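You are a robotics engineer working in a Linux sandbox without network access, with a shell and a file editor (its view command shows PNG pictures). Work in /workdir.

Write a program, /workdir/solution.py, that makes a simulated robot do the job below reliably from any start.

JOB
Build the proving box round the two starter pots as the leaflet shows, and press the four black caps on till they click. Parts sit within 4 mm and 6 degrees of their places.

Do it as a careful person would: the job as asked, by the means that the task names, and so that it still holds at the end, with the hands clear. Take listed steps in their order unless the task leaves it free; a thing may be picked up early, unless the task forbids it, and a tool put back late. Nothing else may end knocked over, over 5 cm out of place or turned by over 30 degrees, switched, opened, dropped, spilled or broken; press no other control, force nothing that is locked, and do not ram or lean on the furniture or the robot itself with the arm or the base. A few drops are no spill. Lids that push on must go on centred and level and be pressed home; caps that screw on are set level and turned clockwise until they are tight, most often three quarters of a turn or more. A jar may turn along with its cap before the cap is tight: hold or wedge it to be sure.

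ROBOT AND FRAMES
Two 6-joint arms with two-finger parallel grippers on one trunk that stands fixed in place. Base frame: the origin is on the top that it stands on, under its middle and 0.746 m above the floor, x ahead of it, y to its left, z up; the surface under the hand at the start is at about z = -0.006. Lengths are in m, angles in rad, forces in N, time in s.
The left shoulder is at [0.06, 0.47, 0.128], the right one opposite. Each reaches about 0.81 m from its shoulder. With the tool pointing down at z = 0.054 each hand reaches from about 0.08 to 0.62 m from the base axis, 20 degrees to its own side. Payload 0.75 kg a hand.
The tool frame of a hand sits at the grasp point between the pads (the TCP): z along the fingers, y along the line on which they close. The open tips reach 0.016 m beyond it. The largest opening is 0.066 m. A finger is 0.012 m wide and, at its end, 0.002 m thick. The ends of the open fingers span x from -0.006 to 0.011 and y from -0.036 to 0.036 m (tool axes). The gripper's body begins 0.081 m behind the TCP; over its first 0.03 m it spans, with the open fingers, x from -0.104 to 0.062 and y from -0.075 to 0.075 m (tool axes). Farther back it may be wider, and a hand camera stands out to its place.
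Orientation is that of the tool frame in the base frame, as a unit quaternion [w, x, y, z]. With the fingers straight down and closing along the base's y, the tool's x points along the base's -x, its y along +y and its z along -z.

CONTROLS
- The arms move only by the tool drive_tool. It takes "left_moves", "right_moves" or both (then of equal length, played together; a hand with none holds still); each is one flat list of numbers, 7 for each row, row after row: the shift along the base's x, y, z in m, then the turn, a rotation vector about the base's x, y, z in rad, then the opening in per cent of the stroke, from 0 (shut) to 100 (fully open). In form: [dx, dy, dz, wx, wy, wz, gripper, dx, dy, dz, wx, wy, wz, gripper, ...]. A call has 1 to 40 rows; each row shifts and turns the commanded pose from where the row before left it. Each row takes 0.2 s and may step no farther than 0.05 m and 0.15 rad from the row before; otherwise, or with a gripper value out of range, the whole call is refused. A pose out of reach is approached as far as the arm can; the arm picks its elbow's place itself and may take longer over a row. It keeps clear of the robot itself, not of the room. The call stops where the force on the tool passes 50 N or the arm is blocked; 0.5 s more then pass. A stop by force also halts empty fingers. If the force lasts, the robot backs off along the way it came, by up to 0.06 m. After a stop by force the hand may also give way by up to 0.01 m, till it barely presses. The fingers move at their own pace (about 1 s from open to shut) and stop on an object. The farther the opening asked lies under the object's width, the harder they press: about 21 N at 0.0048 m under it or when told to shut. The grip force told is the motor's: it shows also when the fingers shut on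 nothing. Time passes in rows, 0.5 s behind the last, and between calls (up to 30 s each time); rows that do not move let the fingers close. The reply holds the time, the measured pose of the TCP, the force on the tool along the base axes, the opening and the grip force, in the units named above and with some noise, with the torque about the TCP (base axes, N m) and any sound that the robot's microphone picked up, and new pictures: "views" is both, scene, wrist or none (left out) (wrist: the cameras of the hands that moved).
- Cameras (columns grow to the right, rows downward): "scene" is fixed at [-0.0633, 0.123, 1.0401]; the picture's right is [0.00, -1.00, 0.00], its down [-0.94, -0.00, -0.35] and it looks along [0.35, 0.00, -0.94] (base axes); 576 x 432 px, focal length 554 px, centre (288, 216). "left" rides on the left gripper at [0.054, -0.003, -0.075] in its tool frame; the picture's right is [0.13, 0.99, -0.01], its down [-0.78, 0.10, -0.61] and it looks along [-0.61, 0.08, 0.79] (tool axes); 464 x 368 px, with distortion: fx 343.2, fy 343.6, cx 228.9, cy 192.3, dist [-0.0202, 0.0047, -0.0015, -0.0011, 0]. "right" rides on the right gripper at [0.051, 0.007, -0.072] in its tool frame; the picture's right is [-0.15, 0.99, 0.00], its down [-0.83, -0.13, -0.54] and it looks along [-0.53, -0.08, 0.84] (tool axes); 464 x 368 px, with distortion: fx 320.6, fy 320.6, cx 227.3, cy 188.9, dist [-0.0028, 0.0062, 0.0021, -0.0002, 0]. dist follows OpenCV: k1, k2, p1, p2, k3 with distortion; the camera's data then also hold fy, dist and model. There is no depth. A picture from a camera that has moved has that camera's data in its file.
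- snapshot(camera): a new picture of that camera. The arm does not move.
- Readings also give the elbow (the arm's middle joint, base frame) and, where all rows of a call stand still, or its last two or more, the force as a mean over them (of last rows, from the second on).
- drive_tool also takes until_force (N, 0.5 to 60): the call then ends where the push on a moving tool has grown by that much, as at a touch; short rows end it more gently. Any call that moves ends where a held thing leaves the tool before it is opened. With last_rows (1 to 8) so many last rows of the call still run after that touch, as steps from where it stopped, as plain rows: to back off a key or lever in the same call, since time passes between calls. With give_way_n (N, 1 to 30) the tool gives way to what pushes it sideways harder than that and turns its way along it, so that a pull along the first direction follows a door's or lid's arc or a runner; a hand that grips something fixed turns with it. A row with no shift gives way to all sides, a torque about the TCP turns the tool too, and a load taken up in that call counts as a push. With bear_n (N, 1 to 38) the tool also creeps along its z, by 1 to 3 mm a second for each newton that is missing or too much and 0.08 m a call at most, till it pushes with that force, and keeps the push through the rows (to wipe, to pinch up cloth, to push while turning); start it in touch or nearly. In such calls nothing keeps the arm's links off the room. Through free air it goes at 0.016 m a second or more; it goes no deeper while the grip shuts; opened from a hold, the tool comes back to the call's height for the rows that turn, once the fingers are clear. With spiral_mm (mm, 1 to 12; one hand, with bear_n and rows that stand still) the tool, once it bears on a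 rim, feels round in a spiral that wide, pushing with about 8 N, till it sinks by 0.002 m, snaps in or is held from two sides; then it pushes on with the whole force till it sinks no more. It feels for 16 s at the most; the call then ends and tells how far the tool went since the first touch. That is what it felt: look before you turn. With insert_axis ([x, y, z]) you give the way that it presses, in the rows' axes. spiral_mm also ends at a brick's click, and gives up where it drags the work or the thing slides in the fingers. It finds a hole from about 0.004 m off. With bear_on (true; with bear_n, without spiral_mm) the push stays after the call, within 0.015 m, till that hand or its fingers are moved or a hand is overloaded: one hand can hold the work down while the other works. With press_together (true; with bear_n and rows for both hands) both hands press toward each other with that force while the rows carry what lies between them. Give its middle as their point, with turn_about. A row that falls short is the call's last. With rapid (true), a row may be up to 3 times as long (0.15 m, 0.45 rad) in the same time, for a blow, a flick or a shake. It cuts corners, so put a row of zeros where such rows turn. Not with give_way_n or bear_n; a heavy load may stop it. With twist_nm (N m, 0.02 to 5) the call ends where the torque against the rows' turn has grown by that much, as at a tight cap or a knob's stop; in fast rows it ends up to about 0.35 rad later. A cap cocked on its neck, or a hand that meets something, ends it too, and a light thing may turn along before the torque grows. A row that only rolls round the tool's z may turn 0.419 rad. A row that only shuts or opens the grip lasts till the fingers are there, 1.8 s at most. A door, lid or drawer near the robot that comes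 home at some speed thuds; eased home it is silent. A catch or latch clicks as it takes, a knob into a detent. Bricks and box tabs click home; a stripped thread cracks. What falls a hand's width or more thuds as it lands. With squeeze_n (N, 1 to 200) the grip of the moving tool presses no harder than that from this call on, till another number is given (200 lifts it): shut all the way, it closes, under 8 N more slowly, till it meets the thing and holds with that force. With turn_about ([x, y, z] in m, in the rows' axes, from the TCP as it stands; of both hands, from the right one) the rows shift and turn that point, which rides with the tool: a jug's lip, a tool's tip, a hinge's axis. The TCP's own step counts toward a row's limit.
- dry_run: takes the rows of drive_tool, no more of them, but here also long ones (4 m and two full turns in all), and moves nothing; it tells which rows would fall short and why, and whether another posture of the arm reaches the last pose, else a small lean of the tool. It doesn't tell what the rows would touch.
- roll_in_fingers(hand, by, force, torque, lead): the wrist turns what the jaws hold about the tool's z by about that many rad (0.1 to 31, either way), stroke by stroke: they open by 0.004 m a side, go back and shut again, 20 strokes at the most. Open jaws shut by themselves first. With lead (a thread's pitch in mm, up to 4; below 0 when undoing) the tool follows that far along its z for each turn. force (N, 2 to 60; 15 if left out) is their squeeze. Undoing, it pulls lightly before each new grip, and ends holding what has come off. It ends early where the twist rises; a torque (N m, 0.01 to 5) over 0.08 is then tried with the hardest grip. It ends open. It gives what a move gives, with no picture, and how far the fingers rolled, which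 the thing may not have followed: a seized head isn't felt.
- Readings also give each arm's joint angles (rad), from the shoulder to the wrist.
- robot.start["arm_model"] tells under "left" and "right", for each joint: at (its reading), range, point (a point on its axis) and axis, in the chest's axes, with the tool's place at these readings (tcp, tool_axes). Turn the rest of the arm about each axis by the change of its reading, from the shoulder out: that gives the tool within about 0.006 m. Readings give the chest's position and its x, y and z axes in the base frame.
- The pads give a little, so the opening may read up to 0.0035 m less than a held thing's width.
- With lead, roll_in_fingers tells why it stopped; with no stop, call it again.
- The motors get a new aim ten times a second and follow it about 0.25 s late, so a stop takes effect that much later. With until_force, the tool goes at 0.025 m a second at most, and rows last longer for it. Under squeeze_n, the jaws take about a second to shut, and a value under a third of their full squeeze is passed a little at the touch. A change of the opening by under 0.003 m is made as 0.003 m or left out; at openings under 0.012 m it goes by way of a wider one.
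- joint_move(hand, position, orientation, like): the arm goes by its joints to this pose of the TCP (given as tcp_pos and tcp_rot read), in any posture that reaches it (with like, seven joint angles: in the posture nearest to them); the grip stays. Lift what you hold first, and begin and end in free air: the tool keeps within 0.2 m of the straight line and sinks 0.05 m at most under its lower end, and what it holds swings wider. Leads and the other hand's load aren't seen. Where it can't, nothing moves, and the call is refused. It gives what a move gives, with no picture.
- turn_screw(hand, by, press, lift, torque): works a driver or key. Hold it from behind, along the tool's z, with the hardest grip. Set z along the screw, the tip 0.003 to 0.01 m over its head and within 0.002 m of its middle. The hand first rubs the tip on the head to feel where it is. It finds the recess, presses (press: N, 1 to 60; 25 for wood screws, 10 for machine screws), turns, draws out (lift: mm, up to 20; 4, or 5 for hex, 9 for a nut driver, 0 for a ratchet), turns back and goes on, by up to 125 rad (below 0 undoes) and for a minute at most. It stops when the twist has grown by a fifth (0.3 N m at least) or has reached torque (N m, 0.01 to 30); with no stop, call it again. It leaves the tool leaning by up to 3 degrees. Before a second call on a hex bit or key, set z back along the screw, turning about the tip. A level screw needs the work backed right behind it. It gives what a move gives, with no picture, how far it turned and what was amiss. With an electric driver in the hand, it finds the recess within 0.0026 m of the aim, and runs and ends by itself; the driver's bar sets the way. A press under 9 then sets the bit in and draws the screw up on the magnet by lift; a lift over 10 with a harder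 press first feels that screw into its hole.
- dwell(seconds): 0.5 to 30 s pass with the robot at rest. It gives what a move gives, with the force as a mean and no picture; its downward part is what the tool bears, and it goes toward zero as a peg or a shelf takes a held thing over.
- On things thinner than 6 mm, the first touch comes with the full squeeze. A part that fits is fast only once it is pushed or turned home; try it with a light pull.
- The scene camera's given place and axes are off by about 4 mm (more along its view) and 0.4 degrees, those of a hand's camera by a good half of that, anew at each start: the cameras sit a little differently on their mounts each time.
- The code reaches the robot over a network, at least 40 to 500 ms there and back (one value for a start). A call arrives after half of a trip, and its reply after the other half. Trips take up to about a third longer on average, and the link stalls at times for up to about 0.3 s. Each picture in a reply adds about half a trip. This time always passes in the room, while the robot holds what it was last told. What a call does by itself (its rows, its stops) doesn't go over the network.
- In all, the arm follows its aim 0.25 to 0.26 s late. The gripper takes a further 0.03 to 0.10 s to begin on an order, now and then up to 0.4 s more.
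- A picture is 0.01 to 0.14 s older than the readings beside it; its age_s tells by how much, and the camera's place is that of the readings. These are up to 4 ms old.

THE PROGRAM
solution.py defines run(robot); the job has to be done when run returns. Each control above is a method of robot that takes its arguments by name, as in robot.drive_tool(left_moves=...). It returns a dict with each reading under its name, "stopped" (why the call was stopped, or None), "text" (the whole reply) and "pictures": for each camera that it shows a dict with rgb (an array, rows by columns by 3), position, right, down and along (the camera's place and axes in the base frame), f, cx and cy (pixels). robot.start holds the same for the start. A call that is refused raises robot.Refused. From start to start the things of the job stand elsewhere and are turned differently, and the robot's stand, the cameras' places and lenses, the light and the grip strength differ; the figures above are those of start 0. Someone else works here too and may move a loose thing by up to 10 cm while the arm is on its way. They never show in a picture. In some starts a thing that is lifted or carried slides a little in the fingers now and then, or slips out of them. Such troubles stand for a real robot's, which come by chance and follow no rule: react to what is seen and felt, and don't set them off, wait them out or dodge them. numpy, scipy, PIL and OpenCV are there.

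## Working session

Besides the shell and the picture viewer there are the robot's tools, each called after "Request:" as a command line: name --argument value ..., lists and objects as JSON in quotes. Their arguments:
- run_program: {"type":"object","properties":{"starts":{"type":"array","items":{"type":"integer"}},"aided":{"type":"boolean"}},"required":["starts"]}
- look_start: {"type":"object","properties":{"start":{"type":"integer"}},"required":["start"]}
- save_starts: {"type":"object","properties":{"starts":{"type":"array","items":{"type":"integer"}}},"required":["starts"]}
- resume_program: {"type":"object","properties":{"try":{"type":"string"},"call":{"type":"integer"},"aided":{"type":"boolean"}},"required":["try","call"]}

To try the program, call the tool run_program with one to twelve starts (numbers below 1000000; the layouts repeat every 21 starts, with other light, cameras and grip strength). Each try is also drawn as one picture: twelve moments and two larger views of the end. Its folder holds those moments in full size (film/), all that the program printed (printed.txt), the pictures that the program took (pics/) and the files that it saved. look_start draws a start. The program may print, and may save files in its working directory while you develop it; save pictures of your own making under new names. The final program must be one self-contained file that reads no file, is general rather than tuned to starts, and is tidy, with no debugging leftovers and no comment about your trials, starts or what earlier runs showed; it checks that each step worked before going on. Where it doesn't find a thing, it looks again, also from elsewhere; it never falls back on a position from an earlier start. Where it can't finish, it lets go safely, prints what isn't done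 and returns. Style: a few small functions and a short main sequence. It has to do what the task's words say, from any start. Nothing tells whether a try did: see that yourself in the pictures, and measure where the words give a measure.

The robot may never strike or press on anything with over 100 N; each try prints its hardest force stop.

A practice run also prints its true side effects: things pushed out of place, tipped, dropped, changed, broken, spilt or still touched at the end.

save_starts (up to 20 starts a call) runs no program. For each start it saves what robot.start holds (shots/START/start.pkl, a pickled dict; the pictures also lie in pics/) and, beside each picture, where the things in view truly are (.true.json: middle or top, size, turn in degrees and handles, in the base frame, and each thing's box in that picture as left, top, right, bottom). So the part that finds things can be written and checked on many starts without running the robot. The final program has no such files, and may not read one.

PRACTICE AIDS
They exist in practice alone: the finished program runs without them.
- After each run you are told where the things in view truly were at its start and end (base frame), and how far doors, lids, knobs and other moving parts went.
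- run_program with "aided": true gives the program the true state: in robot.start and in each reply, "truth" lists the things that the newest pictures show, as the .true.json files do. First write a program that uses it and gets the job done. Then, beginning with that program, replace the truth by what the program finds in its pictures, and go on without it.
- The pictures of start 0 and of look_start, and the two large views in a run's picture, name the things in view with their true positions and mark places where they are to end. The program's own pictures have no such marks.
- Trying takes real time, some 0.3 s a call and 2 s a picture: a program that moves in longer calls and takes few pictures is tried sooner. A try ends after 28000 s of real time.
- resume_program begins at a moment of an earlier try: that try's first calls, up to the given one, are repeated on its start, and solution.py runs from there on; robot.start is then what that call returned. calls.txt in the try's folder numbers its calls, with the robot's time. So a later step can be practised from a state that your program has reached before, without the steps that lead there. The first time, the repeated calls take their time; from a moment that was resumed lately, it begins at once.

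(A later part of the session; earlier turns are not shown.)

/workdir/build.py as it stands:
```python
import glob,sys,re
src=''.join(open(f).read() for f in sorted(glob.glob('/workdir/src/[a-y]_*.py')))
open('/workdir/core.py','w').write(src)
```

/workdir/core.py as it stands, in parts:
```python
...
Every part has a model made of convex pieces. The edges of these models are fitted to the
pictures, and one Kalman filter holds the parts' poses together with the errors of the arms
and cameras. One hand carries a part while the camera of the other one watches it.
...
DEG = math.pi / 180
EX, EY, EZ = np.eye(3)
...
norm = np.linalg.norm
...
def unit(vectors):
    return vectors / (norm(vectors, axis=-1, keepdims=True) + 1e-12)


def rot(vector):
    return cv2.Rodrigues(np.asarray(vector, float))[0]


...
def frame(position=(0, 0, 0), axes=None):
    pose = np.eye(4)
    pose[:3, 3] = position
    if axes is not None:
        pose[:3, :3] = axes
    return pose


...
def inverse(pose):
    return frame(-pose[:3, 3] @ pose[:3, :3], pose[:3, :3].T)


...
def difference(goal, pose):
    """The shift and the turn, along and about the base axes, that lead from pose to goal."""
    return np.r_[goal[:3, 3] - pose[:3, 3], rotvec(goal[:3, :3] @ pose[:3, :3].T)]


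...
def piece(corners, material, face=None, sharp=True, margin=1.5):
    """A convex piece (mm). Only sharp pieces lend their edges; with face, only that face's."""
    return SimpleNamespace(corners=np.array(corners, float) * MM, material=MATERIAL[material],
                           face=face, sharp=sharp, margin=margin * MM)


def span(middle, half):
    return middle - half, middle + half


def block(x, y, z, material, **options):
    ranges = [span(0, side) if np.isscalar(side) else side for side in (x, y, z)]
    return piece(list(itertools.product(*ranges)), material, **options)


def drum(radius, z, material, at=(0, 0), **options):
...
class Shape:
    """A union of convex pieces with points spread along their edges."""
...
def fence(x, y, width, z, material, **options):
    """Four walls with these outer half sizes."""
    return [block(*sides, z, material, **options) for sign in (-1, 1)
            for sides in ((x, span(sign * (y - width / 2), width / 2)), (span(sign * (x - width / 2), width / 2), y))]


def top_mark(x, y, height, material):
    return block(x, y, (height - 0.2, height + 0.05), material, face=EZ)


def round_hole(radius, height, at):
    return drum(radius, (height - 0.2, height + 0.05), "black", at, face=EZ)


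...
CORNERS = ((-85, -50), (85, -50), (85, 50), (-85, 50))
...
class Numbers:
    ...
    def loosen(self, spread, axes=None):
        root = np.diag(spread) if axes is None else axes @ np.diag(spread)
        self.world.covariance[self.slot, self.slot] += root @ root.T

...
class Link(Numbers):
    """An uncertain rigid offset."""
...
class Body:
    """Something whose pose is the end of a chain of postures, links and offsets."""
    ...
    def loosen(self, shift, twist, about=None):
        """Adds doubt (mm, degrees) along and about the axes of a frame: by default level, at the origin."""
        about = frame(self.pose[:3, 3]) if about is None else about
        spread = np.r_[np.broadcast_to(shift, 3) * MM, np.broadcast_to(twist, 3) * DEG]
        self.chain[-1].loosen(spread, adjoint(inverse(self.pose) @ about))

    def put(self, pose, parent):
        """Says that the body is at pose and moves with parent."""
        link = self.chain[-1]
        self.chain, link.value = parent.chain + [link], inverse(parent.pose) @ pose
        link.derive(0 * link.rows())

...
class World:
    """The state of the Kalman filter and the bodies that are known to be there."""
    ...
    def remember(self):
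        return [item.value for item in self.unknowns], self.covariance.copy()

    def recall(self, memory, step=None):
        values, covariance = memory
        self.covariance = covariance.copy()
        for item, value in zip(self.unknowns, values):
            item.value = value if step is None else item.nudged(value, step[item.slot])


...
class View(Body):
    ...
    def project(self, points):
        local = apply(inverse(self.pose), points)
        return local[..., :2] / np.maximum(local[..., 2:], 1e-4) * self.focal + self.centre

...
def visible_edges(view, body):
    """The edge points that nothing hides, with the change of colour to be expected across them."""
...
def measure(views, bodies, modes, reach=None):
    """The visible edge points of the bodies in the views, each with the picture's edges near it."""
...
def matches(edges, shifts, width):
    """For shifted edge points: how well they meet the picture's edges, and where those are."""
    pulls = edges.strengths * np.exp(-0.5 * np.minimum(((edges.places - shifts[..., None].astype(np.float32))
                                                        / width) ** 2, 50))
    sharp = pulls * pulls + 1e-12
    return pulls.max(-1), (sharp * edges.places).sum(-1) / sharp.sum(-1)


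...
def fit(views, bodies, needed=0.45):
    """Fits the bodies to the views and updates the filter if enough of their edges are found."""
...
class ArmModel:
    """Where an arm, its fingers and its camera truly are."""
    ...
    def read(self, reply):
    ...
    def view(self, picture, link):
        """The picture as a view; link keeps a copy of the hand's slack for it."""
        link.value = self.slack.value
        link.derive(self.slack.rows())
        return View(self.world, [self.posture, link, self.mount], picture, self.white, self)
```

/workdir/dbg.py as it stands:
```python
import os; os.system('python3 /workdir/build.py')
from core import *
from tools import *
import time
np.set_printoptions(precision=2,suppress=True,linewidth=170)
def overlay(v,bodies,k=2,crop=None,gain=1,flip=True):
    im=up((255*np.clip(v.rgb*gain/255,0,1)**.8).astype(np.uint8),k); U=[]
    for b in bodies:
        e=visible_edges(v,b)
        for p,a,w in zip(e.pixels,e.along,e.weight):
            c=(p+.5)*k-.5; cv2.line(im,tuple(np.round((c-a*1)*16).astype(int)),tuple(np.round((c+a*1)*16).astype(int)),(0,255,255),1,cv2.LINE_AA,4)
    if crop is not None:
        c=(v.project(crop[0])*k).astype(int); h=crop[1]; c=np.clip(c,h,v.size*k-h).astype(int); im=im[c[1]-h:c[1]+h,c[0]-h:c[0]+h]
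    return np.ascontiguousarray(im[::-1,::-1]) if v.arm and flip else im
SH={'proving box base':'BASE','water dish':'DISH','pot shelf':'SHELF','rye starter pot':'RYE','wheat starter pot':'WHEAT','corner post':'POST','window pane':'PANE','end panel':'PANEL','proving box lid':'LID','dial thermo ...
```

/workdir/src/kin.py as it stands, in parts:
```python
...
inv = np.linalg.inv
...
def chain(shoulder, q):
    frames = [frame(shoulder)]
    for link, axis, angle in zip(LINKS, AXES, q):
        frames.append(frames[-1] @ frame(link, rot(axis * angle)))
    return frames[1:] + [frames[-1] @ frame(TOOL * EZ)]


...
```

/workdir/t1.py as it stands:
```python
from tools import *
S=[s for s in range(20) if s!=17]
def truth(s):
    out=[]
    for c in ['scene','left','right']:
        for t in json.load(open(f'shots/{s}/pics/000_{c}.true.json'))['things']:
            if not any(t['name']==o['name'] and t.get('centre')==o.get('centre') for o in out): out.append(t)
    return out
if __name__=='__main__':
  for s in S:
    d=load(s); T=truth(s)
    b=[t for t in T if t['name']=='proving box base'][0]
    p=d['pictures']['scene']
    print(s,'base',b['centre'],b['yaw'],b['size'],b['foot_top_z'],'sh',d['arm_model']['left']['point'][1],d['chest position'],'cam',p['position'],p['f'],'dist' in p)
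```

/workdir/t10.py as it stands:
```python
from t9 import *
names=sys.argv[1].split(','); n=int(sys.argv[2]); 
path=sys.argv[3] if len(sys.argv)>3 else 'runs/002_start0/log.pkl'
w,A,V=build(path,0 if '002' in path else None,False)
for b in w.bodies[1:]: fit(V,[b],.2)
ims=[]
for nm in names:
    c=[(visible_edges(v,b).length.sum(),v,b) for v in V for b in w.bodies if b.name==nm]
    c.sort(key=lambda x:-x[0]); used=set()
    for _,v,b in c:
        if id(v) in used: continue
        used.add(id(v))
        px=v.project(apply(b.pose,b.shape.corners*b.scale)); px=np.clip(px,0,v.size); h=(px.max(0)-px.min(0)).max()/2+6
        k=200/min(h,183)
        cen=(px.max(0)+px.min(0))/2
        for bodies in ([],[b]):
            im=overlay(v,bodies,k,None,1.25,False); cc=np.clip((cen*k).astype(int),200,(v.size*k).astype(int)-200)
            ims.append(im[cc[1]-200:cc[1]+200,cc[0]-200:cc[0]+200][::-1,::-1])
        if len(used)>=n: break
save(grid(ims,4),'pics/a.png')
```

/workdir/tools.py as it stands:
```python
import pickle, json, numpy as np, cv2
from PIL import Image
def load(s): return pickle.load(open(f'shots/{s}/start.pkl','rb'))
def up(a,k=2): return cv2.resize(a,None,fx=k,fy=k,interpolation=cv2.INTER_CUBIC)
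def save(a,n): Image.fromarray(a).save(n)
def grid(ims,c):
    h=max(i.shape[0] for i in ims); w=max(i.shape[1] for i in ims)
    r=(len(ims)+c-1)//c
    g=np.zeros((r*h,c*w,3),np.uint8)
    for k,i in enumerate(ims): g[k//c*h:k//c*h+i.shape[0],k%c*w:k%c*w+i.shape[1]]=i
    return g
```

View /workdir/pics/a.png

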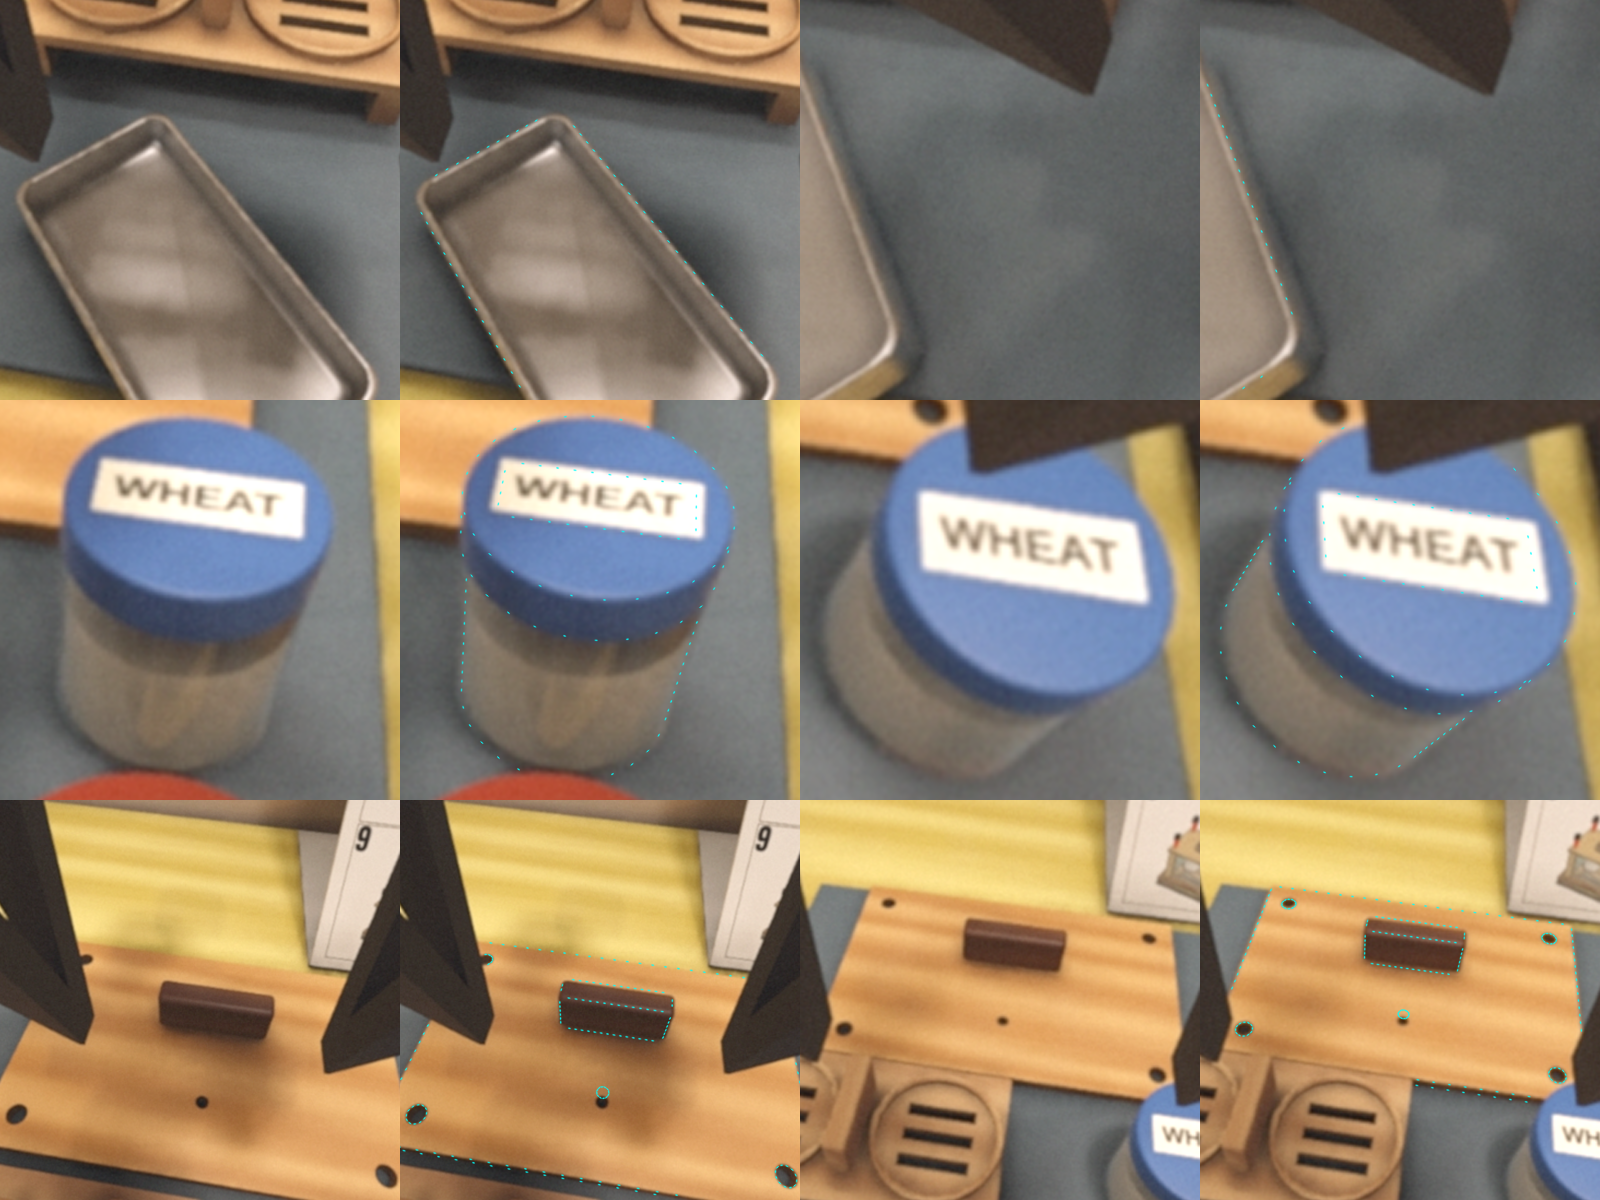

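```bash
cd /workdir && python3 t10.py POST,PANEL,PANE 2
```

```text
(no output)
```

View /workdir/pics/a.png

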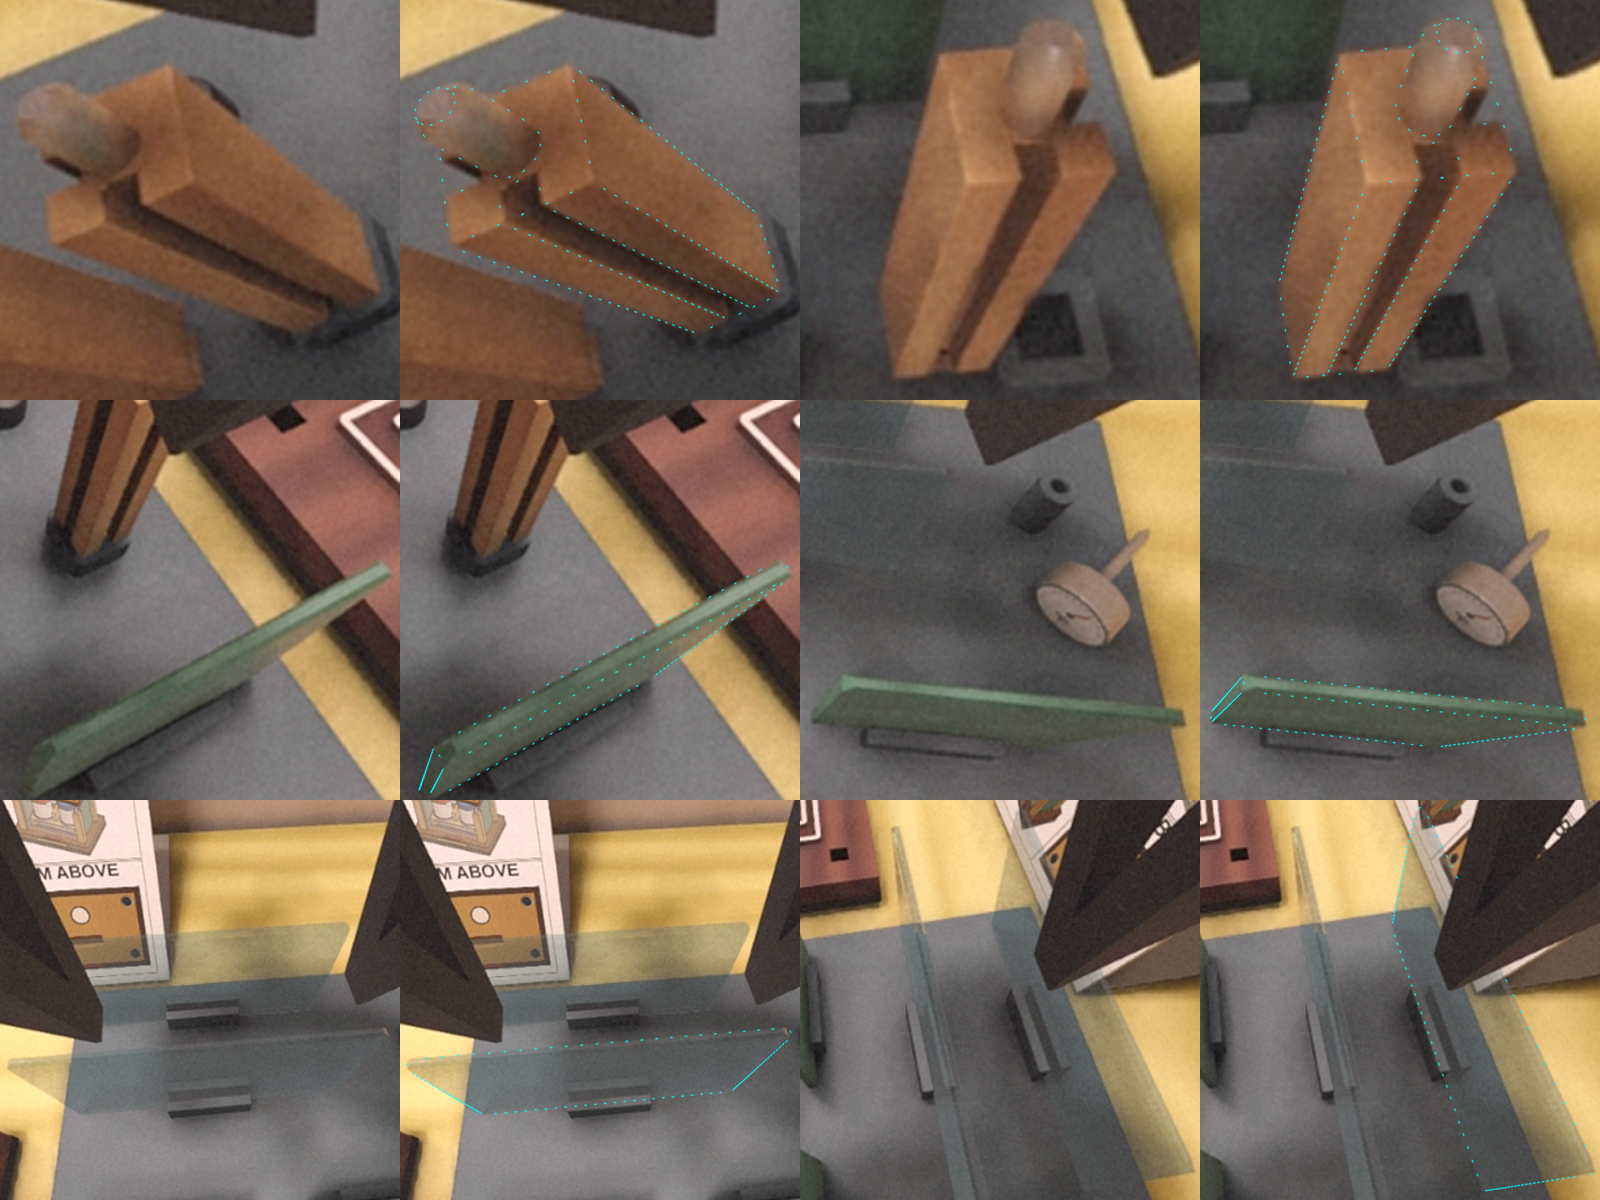

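```bash
cd /workdir && python3 - <<'E'
from t1 import *
R=[]
for s in S:
    T=truth(s); b=T[0]; sc=b['size'][0]/.22
    z=[t['foot_top_z'][0]-b['foot_top_z'][0] for t in T if t['name'] in('rye starter pot','corner post','pot shelf')]
    zc=[t['centre'][2]-t['size'][2]/2-(b['centre'][2]-b['size'][2]/2) for t in T if t['name'] in('rye starter pot','corner post','pot shelf','proving box lid')]
    R.append((round(sc,3),round(np.mean(z)*1000,1),round(np.mean(zc)*1000,1)))
print(sorted(R))
D={}
for s in S:
    T=truth(s); b=T[0]; sc=(b['size'][0]+b['size'][1])/.37
    for t in T: D.setdefault(t['name'],[]).append(np.array(t['size'])/sc*1000)
for k,v in D.items():
    if len(v)>5: print(k,np.mean(v,0).round(2),np.std(v,0).round(2))
E
cat > t11.py <<'E'
from t9 import *
import glob
def sheet(hw,c,mat,t=2): return Shape(piece([(sx*x,sy*t,z) for sx in(-1,1) for sy in(-1,1) for x,z in((hw-c,0),(hw,c),(hw,97-c),(hw-c,97))],mat,margin=3))
F=dict(
SHELF=(lambda top=26,th=5,hx=4,hy=22,leg=12,legy=10,sx=37,sl=14,sw=2.5,sy=12,X=68,Y=35,H=50: Shape(block(X,Y,(top-th,top),'beech'),block(hx,hy,(top,H),'beech'),
   *[block((a*X,a*(X-leg)),(b*Y,b*(Y-legy)),(0,top-th),'beech') for a in(-1,1) for b in(-1,1)],*[top_mark(span(a*sx,sl),span(b*sy,sw),top,'black') for a in(-1,1) for b in(-1,0,1)])),
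DISH=lambda X=50,Y=26,H=17: Shape(block(X,Y,(0,H),'steel',face=EZ,margin=7)),
WHEAT=lambda r=25,R=26.5,z=51,lx=20.5,ly=9,H=62: Shape(drum(r,(0,z),'jar'),drum(R,(z,H),'blue'),top_mark(lx,ly,H,'white')),
RYE=lambda r=25,R=26.5,z=51,lx=20.5,ly=9,H=62: Shape(drum(r,(0,z),'jar'),drum(R,(z,H),'red'),top_mark(lx,ly,H,'white')),
POST=lambda h=10,ten=16,top=114,r=4,rt=2.5,zc=129,g=2.8,gd=4,H=133: Shape(block(h,h,(ten,top),'beech'),block(9,9,(0,ten-3),'holder',sharp=False),drum((r,r,rt),(top,zc,H),'steel'),
    block((h-.2,h+.05),g,(ten,top),'groove',face=EX),block(g,(h-.2,h+.05),(ten,top),'groove',face=EY),top_mark((gd,h),g,top,'groove'),top_mark(g,(gd,h),top,'groove')),
PANEL=lambda hw=44,t=2: sheet(hw,2,'green',t),
PANE=lambda hw=79,t=2: sheet(hw,2,'glass',t),
LID=lambda X=100,Y=65,top=6,hx=28,hc=-15,hy=6,H=34,r=4.6,cx=85,cy=50,vr=2.7,vy=30: Shape(block(X,Y,(0,top),'beech'),block(hx,span(hc,hy),(top,H),'walnut',margin=3),
    *[round_hole(r,top,(a*cx,b*cy)) for a in(-1,1) for b in(-1,1)],round_hole(vr,top,(0,vy))),
CAP=lambda r=10,rt=8,zc=15,H=17: Shape(drum((r,r,rt),(0,zc,H),'black')),
THERMOMETER=lambda R=16,z=42,H=56,r=2.5: Shape(drum(R,(z,H),'steel'),drum((1,r,r),(0,4,z),'steel')),
BASE=lambda X=110,Y=75,B=30.5,a=52.5,b=28.5,c=70.5,d=37.5,wd=3.4,H=35,h=6.1: Shape(block(X,Y,(0,B),'walnut',face=EZ,margin=4),*fence(a+wd/2,b+wd/2,wd,(B,H),'white',face=EZ,margin=5),*fence(c+wd/2,d+wd/2,wd,(B,H),'white',face=EZ,margin=5),*[top_mark(span(x,h),span(y,h),B,'black') for x,y in CORNERS]),
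)
import inspect
P={k:{n:float(p.default) for n,p in inspect.signature(f).parameters.items()} for k,f in F.items()}
def bary(sh):
    W=np.zeros((len(sh.points),len(sh.corners))); off=np.cumsum([0]+[len(p.corners) for p in sh.pieces])
    for i,(p,s) in enumerate(zip(sh.points,unit(sh.strides))):
        o=sh.owner[sh.faces[i,0]]; c=sh.pieces[o].corners; t=(c-p)@s; d=norm(c-p-t[:,None]*s,axis=1); a,b=np.argsort(d)[:2]
        W[i,off[o]+a]=t[b]/(t[b]-t[a]); W[i,off[o]+b]=-t[a]/(t[b]-t[a])
    return W
def runs():
    for path in ['runs/002_start0/log.pkl']+sorted(glob.glob('runs/006*/log.pkl'))[:int(sys.argv[1])]:
        w,A,V=build(path,0 if '002' in path else None,False); yield w,A,V
if __name__=='__main__':
  for it in range(int(sys.argv[2])):
    D={}; col={}; n=0
    for k in F:
        sh=F[k](**P[k]); setattr(core,k,sh); W=bary(sh)
        D[k]=np.array([W@(F[k](**{**P[k],p:P[k][p]+.01}).corners-sh.corners)*100 for p in P[k]]); col[k]=slice(n,n+len(P[k])); n+=len(P[k])
    H=np.eye(n)/1.5**2; g=np.zeros(n); sup={}
    for w,A,V in runs():
        for b in w.bodies[1:]: f=fit(V,[b],.3); b.ok=f.good; sup.setdefault(b.name,[]).append(f.support)
        w.bodies[0].ok=True
        C=w.prior; ev,U=np.linalg.eigh(C); modes=U[:,ev>1e-12]*np.sqrt(ev[ev>1e-12])
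        d=np.zeros(len(C))
        for item,v0 in zip(w.unknowns,w.values0): d[item.slot]=difference(inverse(v0)@item.value,frame()) if isinstance(item,Link) else item.value-v0
        x0=np.linalg.lstsq(modes,d,rcond=None)[0]
        m=modes.shape[1]; HH=np.zeros((m+n,m+n)); gg=np.zeros(m+n); HH[:m,:m]=np.eye(m); gg[:m]=-x0
        for b in w.bodies:
            for v in V:
                e=measure([v],[b],modes,5) if b.ok else None
                if e is None: continue
                q,goal=matches(e,np.zeros(len(e.index)),1.3)
                J=np.zeros((len(q),m+n)); J[:,:m]=e.rates
                for j,dp in enumerate(D[b.name]):
                    J[:,m+col[b.name].start+j]=((v.project(e.points+dp[e.index]@b.pose[:3,:3].T*b.scale*.1)-e.pixels)*e.across).sum(1)*10
                wt=e.precision*q/(q+.15); HH+=J.T@(J*wt[:,None]); gg+=J.T@(wt*goal)
        K=HH[m:,:m]@np.linalg.inv(HH[:m,:m]); H+=HH[m:,m:]-K@HH[:m,m:]; g+=gg[m:]-K@gg[:m]
    x=np.linalg.solve(H,g); sd=np.sqrt(np.diag(np.linalg.inv(H)))
    for k in F:
        for j,p in enumerate(P[k]): P[k][p]+=x[col[k]][j]*1.3
  for k in F: print(k,'%.2f'%np.mean(sup.get(k,0)),' '.join('%s=%.2f(%.2f)'%(p,P[k][p],sd[col[k]][j]) for j,p in enumerate(P[k])))
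E
cat > t9.py <<'E'
from dbg import *
import core,sys
def build(path,start=None,verbose=True):
    L=pickle.load(open(path,'rb'))
    if start is not None:
        s0=load(start); s0['truth']=json.load(open(f'shots/{start}/pics/000_scene.true.json'))['things']; L=[s0]+L
    w=World(); A={n:ArmModel(w,n,L[0]) for n in('left','right')}
    s=L[0]['truth'][0]['size'][0]/.22
    w.size.value=np.array([s]); w.covariance[0,0]=.002**2; z0=L[0]['truth'][0]['foot_top_z'][0]; lying=[]
    for t in L[0]['truth']:
        sh=getattr(core,SH[t['name']]); b=Body(w,[Link(w)],sh,True); b.t=t; b.name=SH[t['name']]
        R=rot(EZ*t['yaw']*DEG); tilt=t['tilt']
        if t['tilt']>170: R=R@rot(EX*np.pi); tilt=0
        elif t['tilt']>45: lying.append(b); tilt=2
        T=frame(t['centre']-R@sh.middle*s+EZ*(-.005-z0),R); dz=.6
        if t['tilt']<3:
            h=t['foot_top_z'][0]-z0; T[2,3]=-.005+(.01*s if h>.005 else 0); dz=.1*(h>.005)
        b.put(T,w.table); b.loosen((1,1,dz),(tilt,tilt,.6),frame(b.middle)); w.bodies.append(b)
    base=w.bodies[0]; V=[]; fv=[]
    for i,r in enumerate(L):
        for a in A.values(): a.read(r)
        for n,p in r['pictures'].items():
            if n in A:
                v=A[n].view(p,Link(w)); v.i=i; V.append(v)
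                if i==0: fv.append((v,[Body(w,v.chain[:2]+f.chain[-1:],f.shape) for f in A[n].fingers])); v.robot=fv[-1][1]
    w.values0,w.prior=w.remember(); w.L=L
    for v,f in fv:
        f=fit([v],f)
        if verbose: print('fingers',n,round(f.support,2),round(f.surprise,1))
    o=[]
    for v in sorted(V,key=lambda v:-visible_edges(v,base).weight.sum()):
        f=fit([v],[base]); o.append('%.2f/%d/%.1f'%(f.support,f.amount,f.surprise))
    if verbose: print(*o)
    for b in lying:
        mem=w.remember(); best=(0,None); c=b.middle
        for a in np.arange(0,6.28,.26):
            w.recall(mem); R=rot(EZ*a)@rot(EY*b.t['tilt']*DEG); T=frame(c-R@b.shape.middle*s,R); b.put(T,w.table); b.loosen(1,(3,3,8),frame(c))
            f=fit(V,[b],.1)
            if f.support>best[0]: best=(f.support,b.pose)
        w.recall(mem)
        if best[1] is None: w.bodies.remove(b); continue
        b.put(best[1],w.table); b.loosen(1,2,frame(c)); w.values0[w.unknowns.index(b.chain[-1])]=b.chain[-1].value
    return w,A,V
E
time python3 t11.py 4 4
```

```text
[(0.936, np.float64(9.3), np.float64(9.9)), (0.936, np.float64(10.0), np.float64(9.4)), (0.95, np.float64(10.3), np.float64(9.6)), (0.955, np.float64(10.3), np.float64(9.7)), (0.959, np.float64(9.0), np.float64(10.0)), (0.959, np.float64(10.0), np.float64(9.9)), (0.959, np.float64(10.0), np.float64(10.1)), (0.964, np.float64(9.3), np.float64(10.1)), (0.977, np.float64(9.7), np.float64(9.6)), (0.986, np.float64(9.0), np.float64(9.5)), (0.995, np.float64(10.0), np.float64(10.5)), (0.995, np.float64(10.3), np.float64(10.8)), (1.018, np.float64(10.7), np.float64(10.1)), (1.018, np.float64(10.7), np.float64(10.5)), (1.023, np.float64(9.7), np.float64(9.8)), (1.032, np.float64(10.0), np.float64(10.4)), (1.032, np.float64(10.3), np.float64(10.6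)), (1.064, np.float64(10.8), np.float64(9.6)), (1.073, np.float64(11.0), np.float64(10.6))]
proving box base [219.96 150.04  35.09] [0.19 0.19 0.31]
water dish [99.81 52.14 16.94] [0.27 0.24 0.28]
pot shelf [135.91  69.92  50.12] [0.32 0.35 0.22]
rye starter pot [53.12 53.12 62.01] [0.25 0.25 0.3 ]
wheat starter pot [53.1  53.1  62.01] [0.27 0.27 0.29]
corner post [ 19.97  19.97 132.89] [0.29 0.29 0.35]
window pane [158.37   4.04  97.  ] [0.29 0.16 0.29]
end panel [88.35  4.04 97.  ] [0.24 0.16 0.29]
proving box lid [199.95 129.86  34.08] [0.28 0.34 0.31]
dial thermometer [32.13 32.13 56.  ] [0.27 0.27 0.27]
post cap [19.97 19.97 16.96] [0.3  0.3  0.29]
SHELF 0.85 top=22.49(0.10) th=0.67(0.14) hx=4.76(0.04) hy=21.51(0.08) leg=9.62(0.11) legy=10.33(0.15) sx=38.08(0.05) sl=15.76(0.05) sw=2.71(0.02) sy=12.03(0.02) X=68.08(0.05) Y=35.24(0.04) H=48.11(0.14)
DISH 0.83 X=49.76(0.10) Y=26.12(0.06) H=14.57(0.20)
WHEAT 0.76 r=25.12(0.03) R=26.07(0.03) z=48.75(0.11) lx=20.18(0.05) ly=7.74(0.03) H=61.07(0.08)
RYE 0.75 r=24.80(0.05) R=26.27(0.04) z=48.86(0.14) lx=20.17(0.06) ly=7.76(0.05) H=60.84(0.10)
POST 0.78 h=9.92(0.01) ten=16.20(0.10) top=113.59(0.08) r=3.96(0.02) rt=2.11(0.03) zc=127.86(0.17) g=2.63(0.02) gd=5.10(0.05) H=133.10(0.10)
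PANEL 0.69 hw=44.44(0.03) t=1.46(0.01)
PANE 0.56 hw=79.37(0.05) t=1.42(0.04)
LID 0.80 X=100.15(0.06) Y=64.66(0.05) top=6.05(0.08) hx=29.38(0.05) hc=-15.90(0.08) hy=6.12(0.05) H=30.98(0.12) r=4.46(0.03) cx=85.05(0.06) cy=50.16(0.05) vr=2.87(0.07) vy=30.22(0.11)
CAP 0.83 r=9.76(0.04) rt=8.64(1.40) zc=15.33(0.16) H=14.82(0.65)
THERMOMETER 0.71 R=15.64(0.05) z=42.20(0.20) H=56.08(0.19) r=1.86(0.04)
BASE 0.00 X=110.12(0.03) Y=75.07(0.03) B=29.52(0.06) a=52.43(0.02) b=28.45(0.02) c=70.53(0.02) d=37.53(0.02) wd=3.44(0.02) H=34.15(0.07) h=6.15(0.01)
real	1m44.478s
user	1m43.642s
sys	0m0.804s
```

Request:
save_starts --starts '[21,22,23,24,25,26,42,43,45,47]'

```text
shots/21: start.pkl, pics/000_scene.true.json, pics/000_right.true.json, pics/000_left.true.json
shots/22: start.pkl, pics/000_scene.true.json, pics/000_right.true.json, pics/000_left.true.json
shots/23: start.pkl, pics/000_scene.true.json, pics/000_right.true.json, pics/000_left.true.json
shots/24: start.pkl, pics/000_scene.true.json, pics/000_right.true.json, pics/000_left.true.json
shots/25: start.pkl, pics/000_scene.true.json, pics/000_right.true.json, pics/000_left.true.json
shots/26: start.pkl, pics/000_scene.true.json, pics/000_right.true.json, pics/000_left.true.json
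shots/42: start.pkl, pics/000_scene.true.json, pics/000_right.true.json, pics/000_left.true.json
shots/43: start.pkl, pics/000_scene.true.json, pics/000_right.true.json, pics/000_left.true.json
shots/45: start.pkl, pics/000_scene.true.json, pics/000_right.true.json, pics/000_left.true.json
shots/47: start.pkl, pics/000_scene.true.json, pics/000_right.true.json, pics/000_left.true.json
```

```bash
cd /workdir && cat > t12.py <<'E'
from t1 import *
import sys
for s in map(int,sys.argv[1:]):
    T=truth(s); b=T[0]; sc=b['size'][0]/.22; a=np.radians(b['yaw']); R=np.array([[np.cos(a),np.sin(a)],[-np.sin(a),np.cos(a)]])
    o=[]
    for t in T[1:]:
        uv=R@(np.array(t['centre'][:2])-b['centre'][:2])*1000
        o.append('%s(%d,%d,%d%s)'%(t['name'].split()[-1][:4],*uv,(t['yaw']-b['yaw']+180)%360-180,',t%d'%t['tilt'] if t['tilt']>2 else ''))
    print(s,b['centre'][:2],b['yaw'],round(sc,2),*o)
E
python3 t12.py 0 21 42 1 22 43 3 24 45 4 25 5 26 47; python3 -c "
from tools import *
save(grid([load(s)['pictures']['scene']['rgb'] for s in (0,21,42,5,26,47)],3),'pics/a.png')"
```

```text
0 [0.35, 0.163] -100.0 1.03 dish(-334,-120,-46) shel(-337,-11,0) pot(-189,-105,0) pot(-188,-11,0) post(179,-46,0) post(249,-46,90) post(319,-46,0) post(364,-44,-89) pane(234,86,0) pane(198,18,0) pane(234,148,0) pane(327,19,0) lid(-274,101,-180) ther(406,88,-44,t92) cap(179,-115,0)
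21 [0.35, 0.163] -100.0 1.03 dish(-334,-120,-46) shel(-337,-11,0) pot(-189,-105,0) pot(-188,-11,0) post(179,-46,0) post(249,-46,90) post(319,-46,0) post(364,-44,-89) pane(234,86,0) pane(198,18,0) pane(234,148,0) pane(327,19,0) lid(-274,101,-180) ther(405,88,-44,t92) cap(249,-115,0)
42 [0.35, 0.163] -100.0 1.03 dish(-334,-120,-46) shel(-337,-11,0) pot(-189,-105,0) pot(-188,-11,0) post(179,-46,0) post(249,-46,90) post(319,-46,0) post(364,-44,-89) pane(234,86,0) pane(198,18,0) pane(234,148,0) pane(327,19,0) lid(-274,101,-180) ther(406,86,-44,t92) cap(179,-115,0)
1 [0.341, 0.166] -92.0 1.02 dish(-356,-105,22) shel(-342,-11,0) pot(-203,-104,0) pot(-203,-11,0) post(180,-44,0) post(250,-44,90) post(319,-43,0) post(367,-39,-86) pane(235,87,0) pane(199,19,0) pane(234,148,0) pane(327,21,0) lid(-285,101,-180) ther(417,29,-171,t92) cap(181,-112,0)
22 [0.341, 0.166] -92.0 1.02 dish(-356,-105,22) shel(-342,-11,0) pot(-203,-104,0) pot(-203,-11,0) post(180,-44,0) post(250,-44,90) post(319,-43,0) post(367,-39,-86) pane(235,87,0) pane(199,19,0) pane(234,151,0) pane(327,21,0) lid(-285,101,-180) ther(410,28,-171,t92) cap(181,-112,0)
43 [0.341, 0.166] -92.0 1.02 dish(-356,-105,22) shel(-342,-11,0) pot(-203,-104,0) pot(-203,-11,0) post(180,-44,0) post(250,-44,90) post(319,-43,0) post(367,-39,-86) pane(235,87,0) pane(199,19,0) pane(234,148,0) pane(327,21,0) lid(-285,101,-180) ther(413,30,-171,t92) cap(181,-112,0)
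3 [0.333, 0.169] -98.0 0.94 dish(-356,-96,22) shel(-341,-7,0) pot(-204,-96,0) pot(-203,-7,0) post(194,-40,2) post(257,-38,92) post(321,-35,2) post(384,-33,-88) pane(240,84,2) pane(209,22,2) pane(238,140,2) pane(326,26,2) lid(-265,110,-179) ther(470,132,31,t180) cap(196,-102,2)
24 [0.334, 0.169] -98.0 0.94 dish(-355,-97,22) shel(-341,-8,0) pot(-204,-97,0) pot(-203,-8,0) post(194,-41,2) post(258,-39,92) post(321,-36,2) post(384,-34,-88) pane(240,83,2) pane(210,21,2) pane(238,139,2) pane(326,25,2) lid(-264,109,-179) ther(478,107,11,t180) cap(386,-168,-132)
45 [0.334, 0.169] -98.0 0.94 dish(-355,-97,22) shel(-341,-8,0) pot(-204,-97,0) pot(-203,-8,0) post(194,-41,2) post(258,-39,92) post(321,-36,2) post(384,-34,-88) pane(240,83,2) pane(210,21,2) pane(238,139,2) pane(326,25,2) lid(-264,109,-179) ther(494,131,35,t180) boar(288,18,2)
4 [0.344, 0.176] -88.0 1.03 dish(-348,-114,1) shel(-348,-10,0) pot(-193,-103,0) pot(-193,-10,0) post(180,-47,0) post(250,-46,90) post(320,-47,0) post(390,-46,-83) pane(225,76,-7,t3) pane(199,18,0) pane(259,141,20,t7) pane(328,18,0) lid(-284,101,-180) cap(180,-116,0) cap(250,-115,0)
25 [0.344, 0.176] -88.0 1.03 dish(-348,-114,1) shel(-348,-10,0) pot(-193,-103,0) pot(-193,-10,0) post(180,-47,0) post(250,-46,90) post(320,-47,0) post(390,-46,-83) pane(225,76,-7,t3) pane(199,18,0) pane(259,141,20,t7) pane(328,18,0) lid(-284,101,-180) ther(421,137,-45,t92) cap(180,-116,0)
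5 [0.349, 0.179] -92.0 1.0 dish(-368,-109,-178) shel(-344,-10,0) pot(-200,-103,0) pot(-200,-10,0) post(183,-44,0) post(251,-45,90) post(318,-44,0) post(368,-23,-80) pane(237,82,0) pane(202,18,0) pane(237,142,0) pane(326,18,0) lid(-284,103,-5) ther(399,75,-101,t92) cap(184,-111,0)
26 [0.349, 0.179] -92.0 1.0 dish(-368,-109,-178) shel(-344,-10,0) pot(-200,-103,0) pot(-200,-10,0) post(183,-44,0) post(251,-45,90) post(318,-44,0) post(368,-23,-80) pane(237,82,0) pane(202,18,0) pane(237,142,0) pane(326,18,0) lid(-284,103,-5) ther(401,82,-101,t92) cap(184,-111,0)
47 [0.349, 0.179] -92.0 1.0 dish(-368,-109,-178) shel(-344,-10,0) pot(-200,-103,0) pot(-200,-10,0) post(183,-44,0) post(251,-45,90) post(318,-44,0) post(368,-23,-80) pane(237,82,0) pane(202,18,0) pane(237,142,0) pane(326,18,0) lid(-284,103,-5) ther(400,81,-101,t92) cap(184,-111,0)
```

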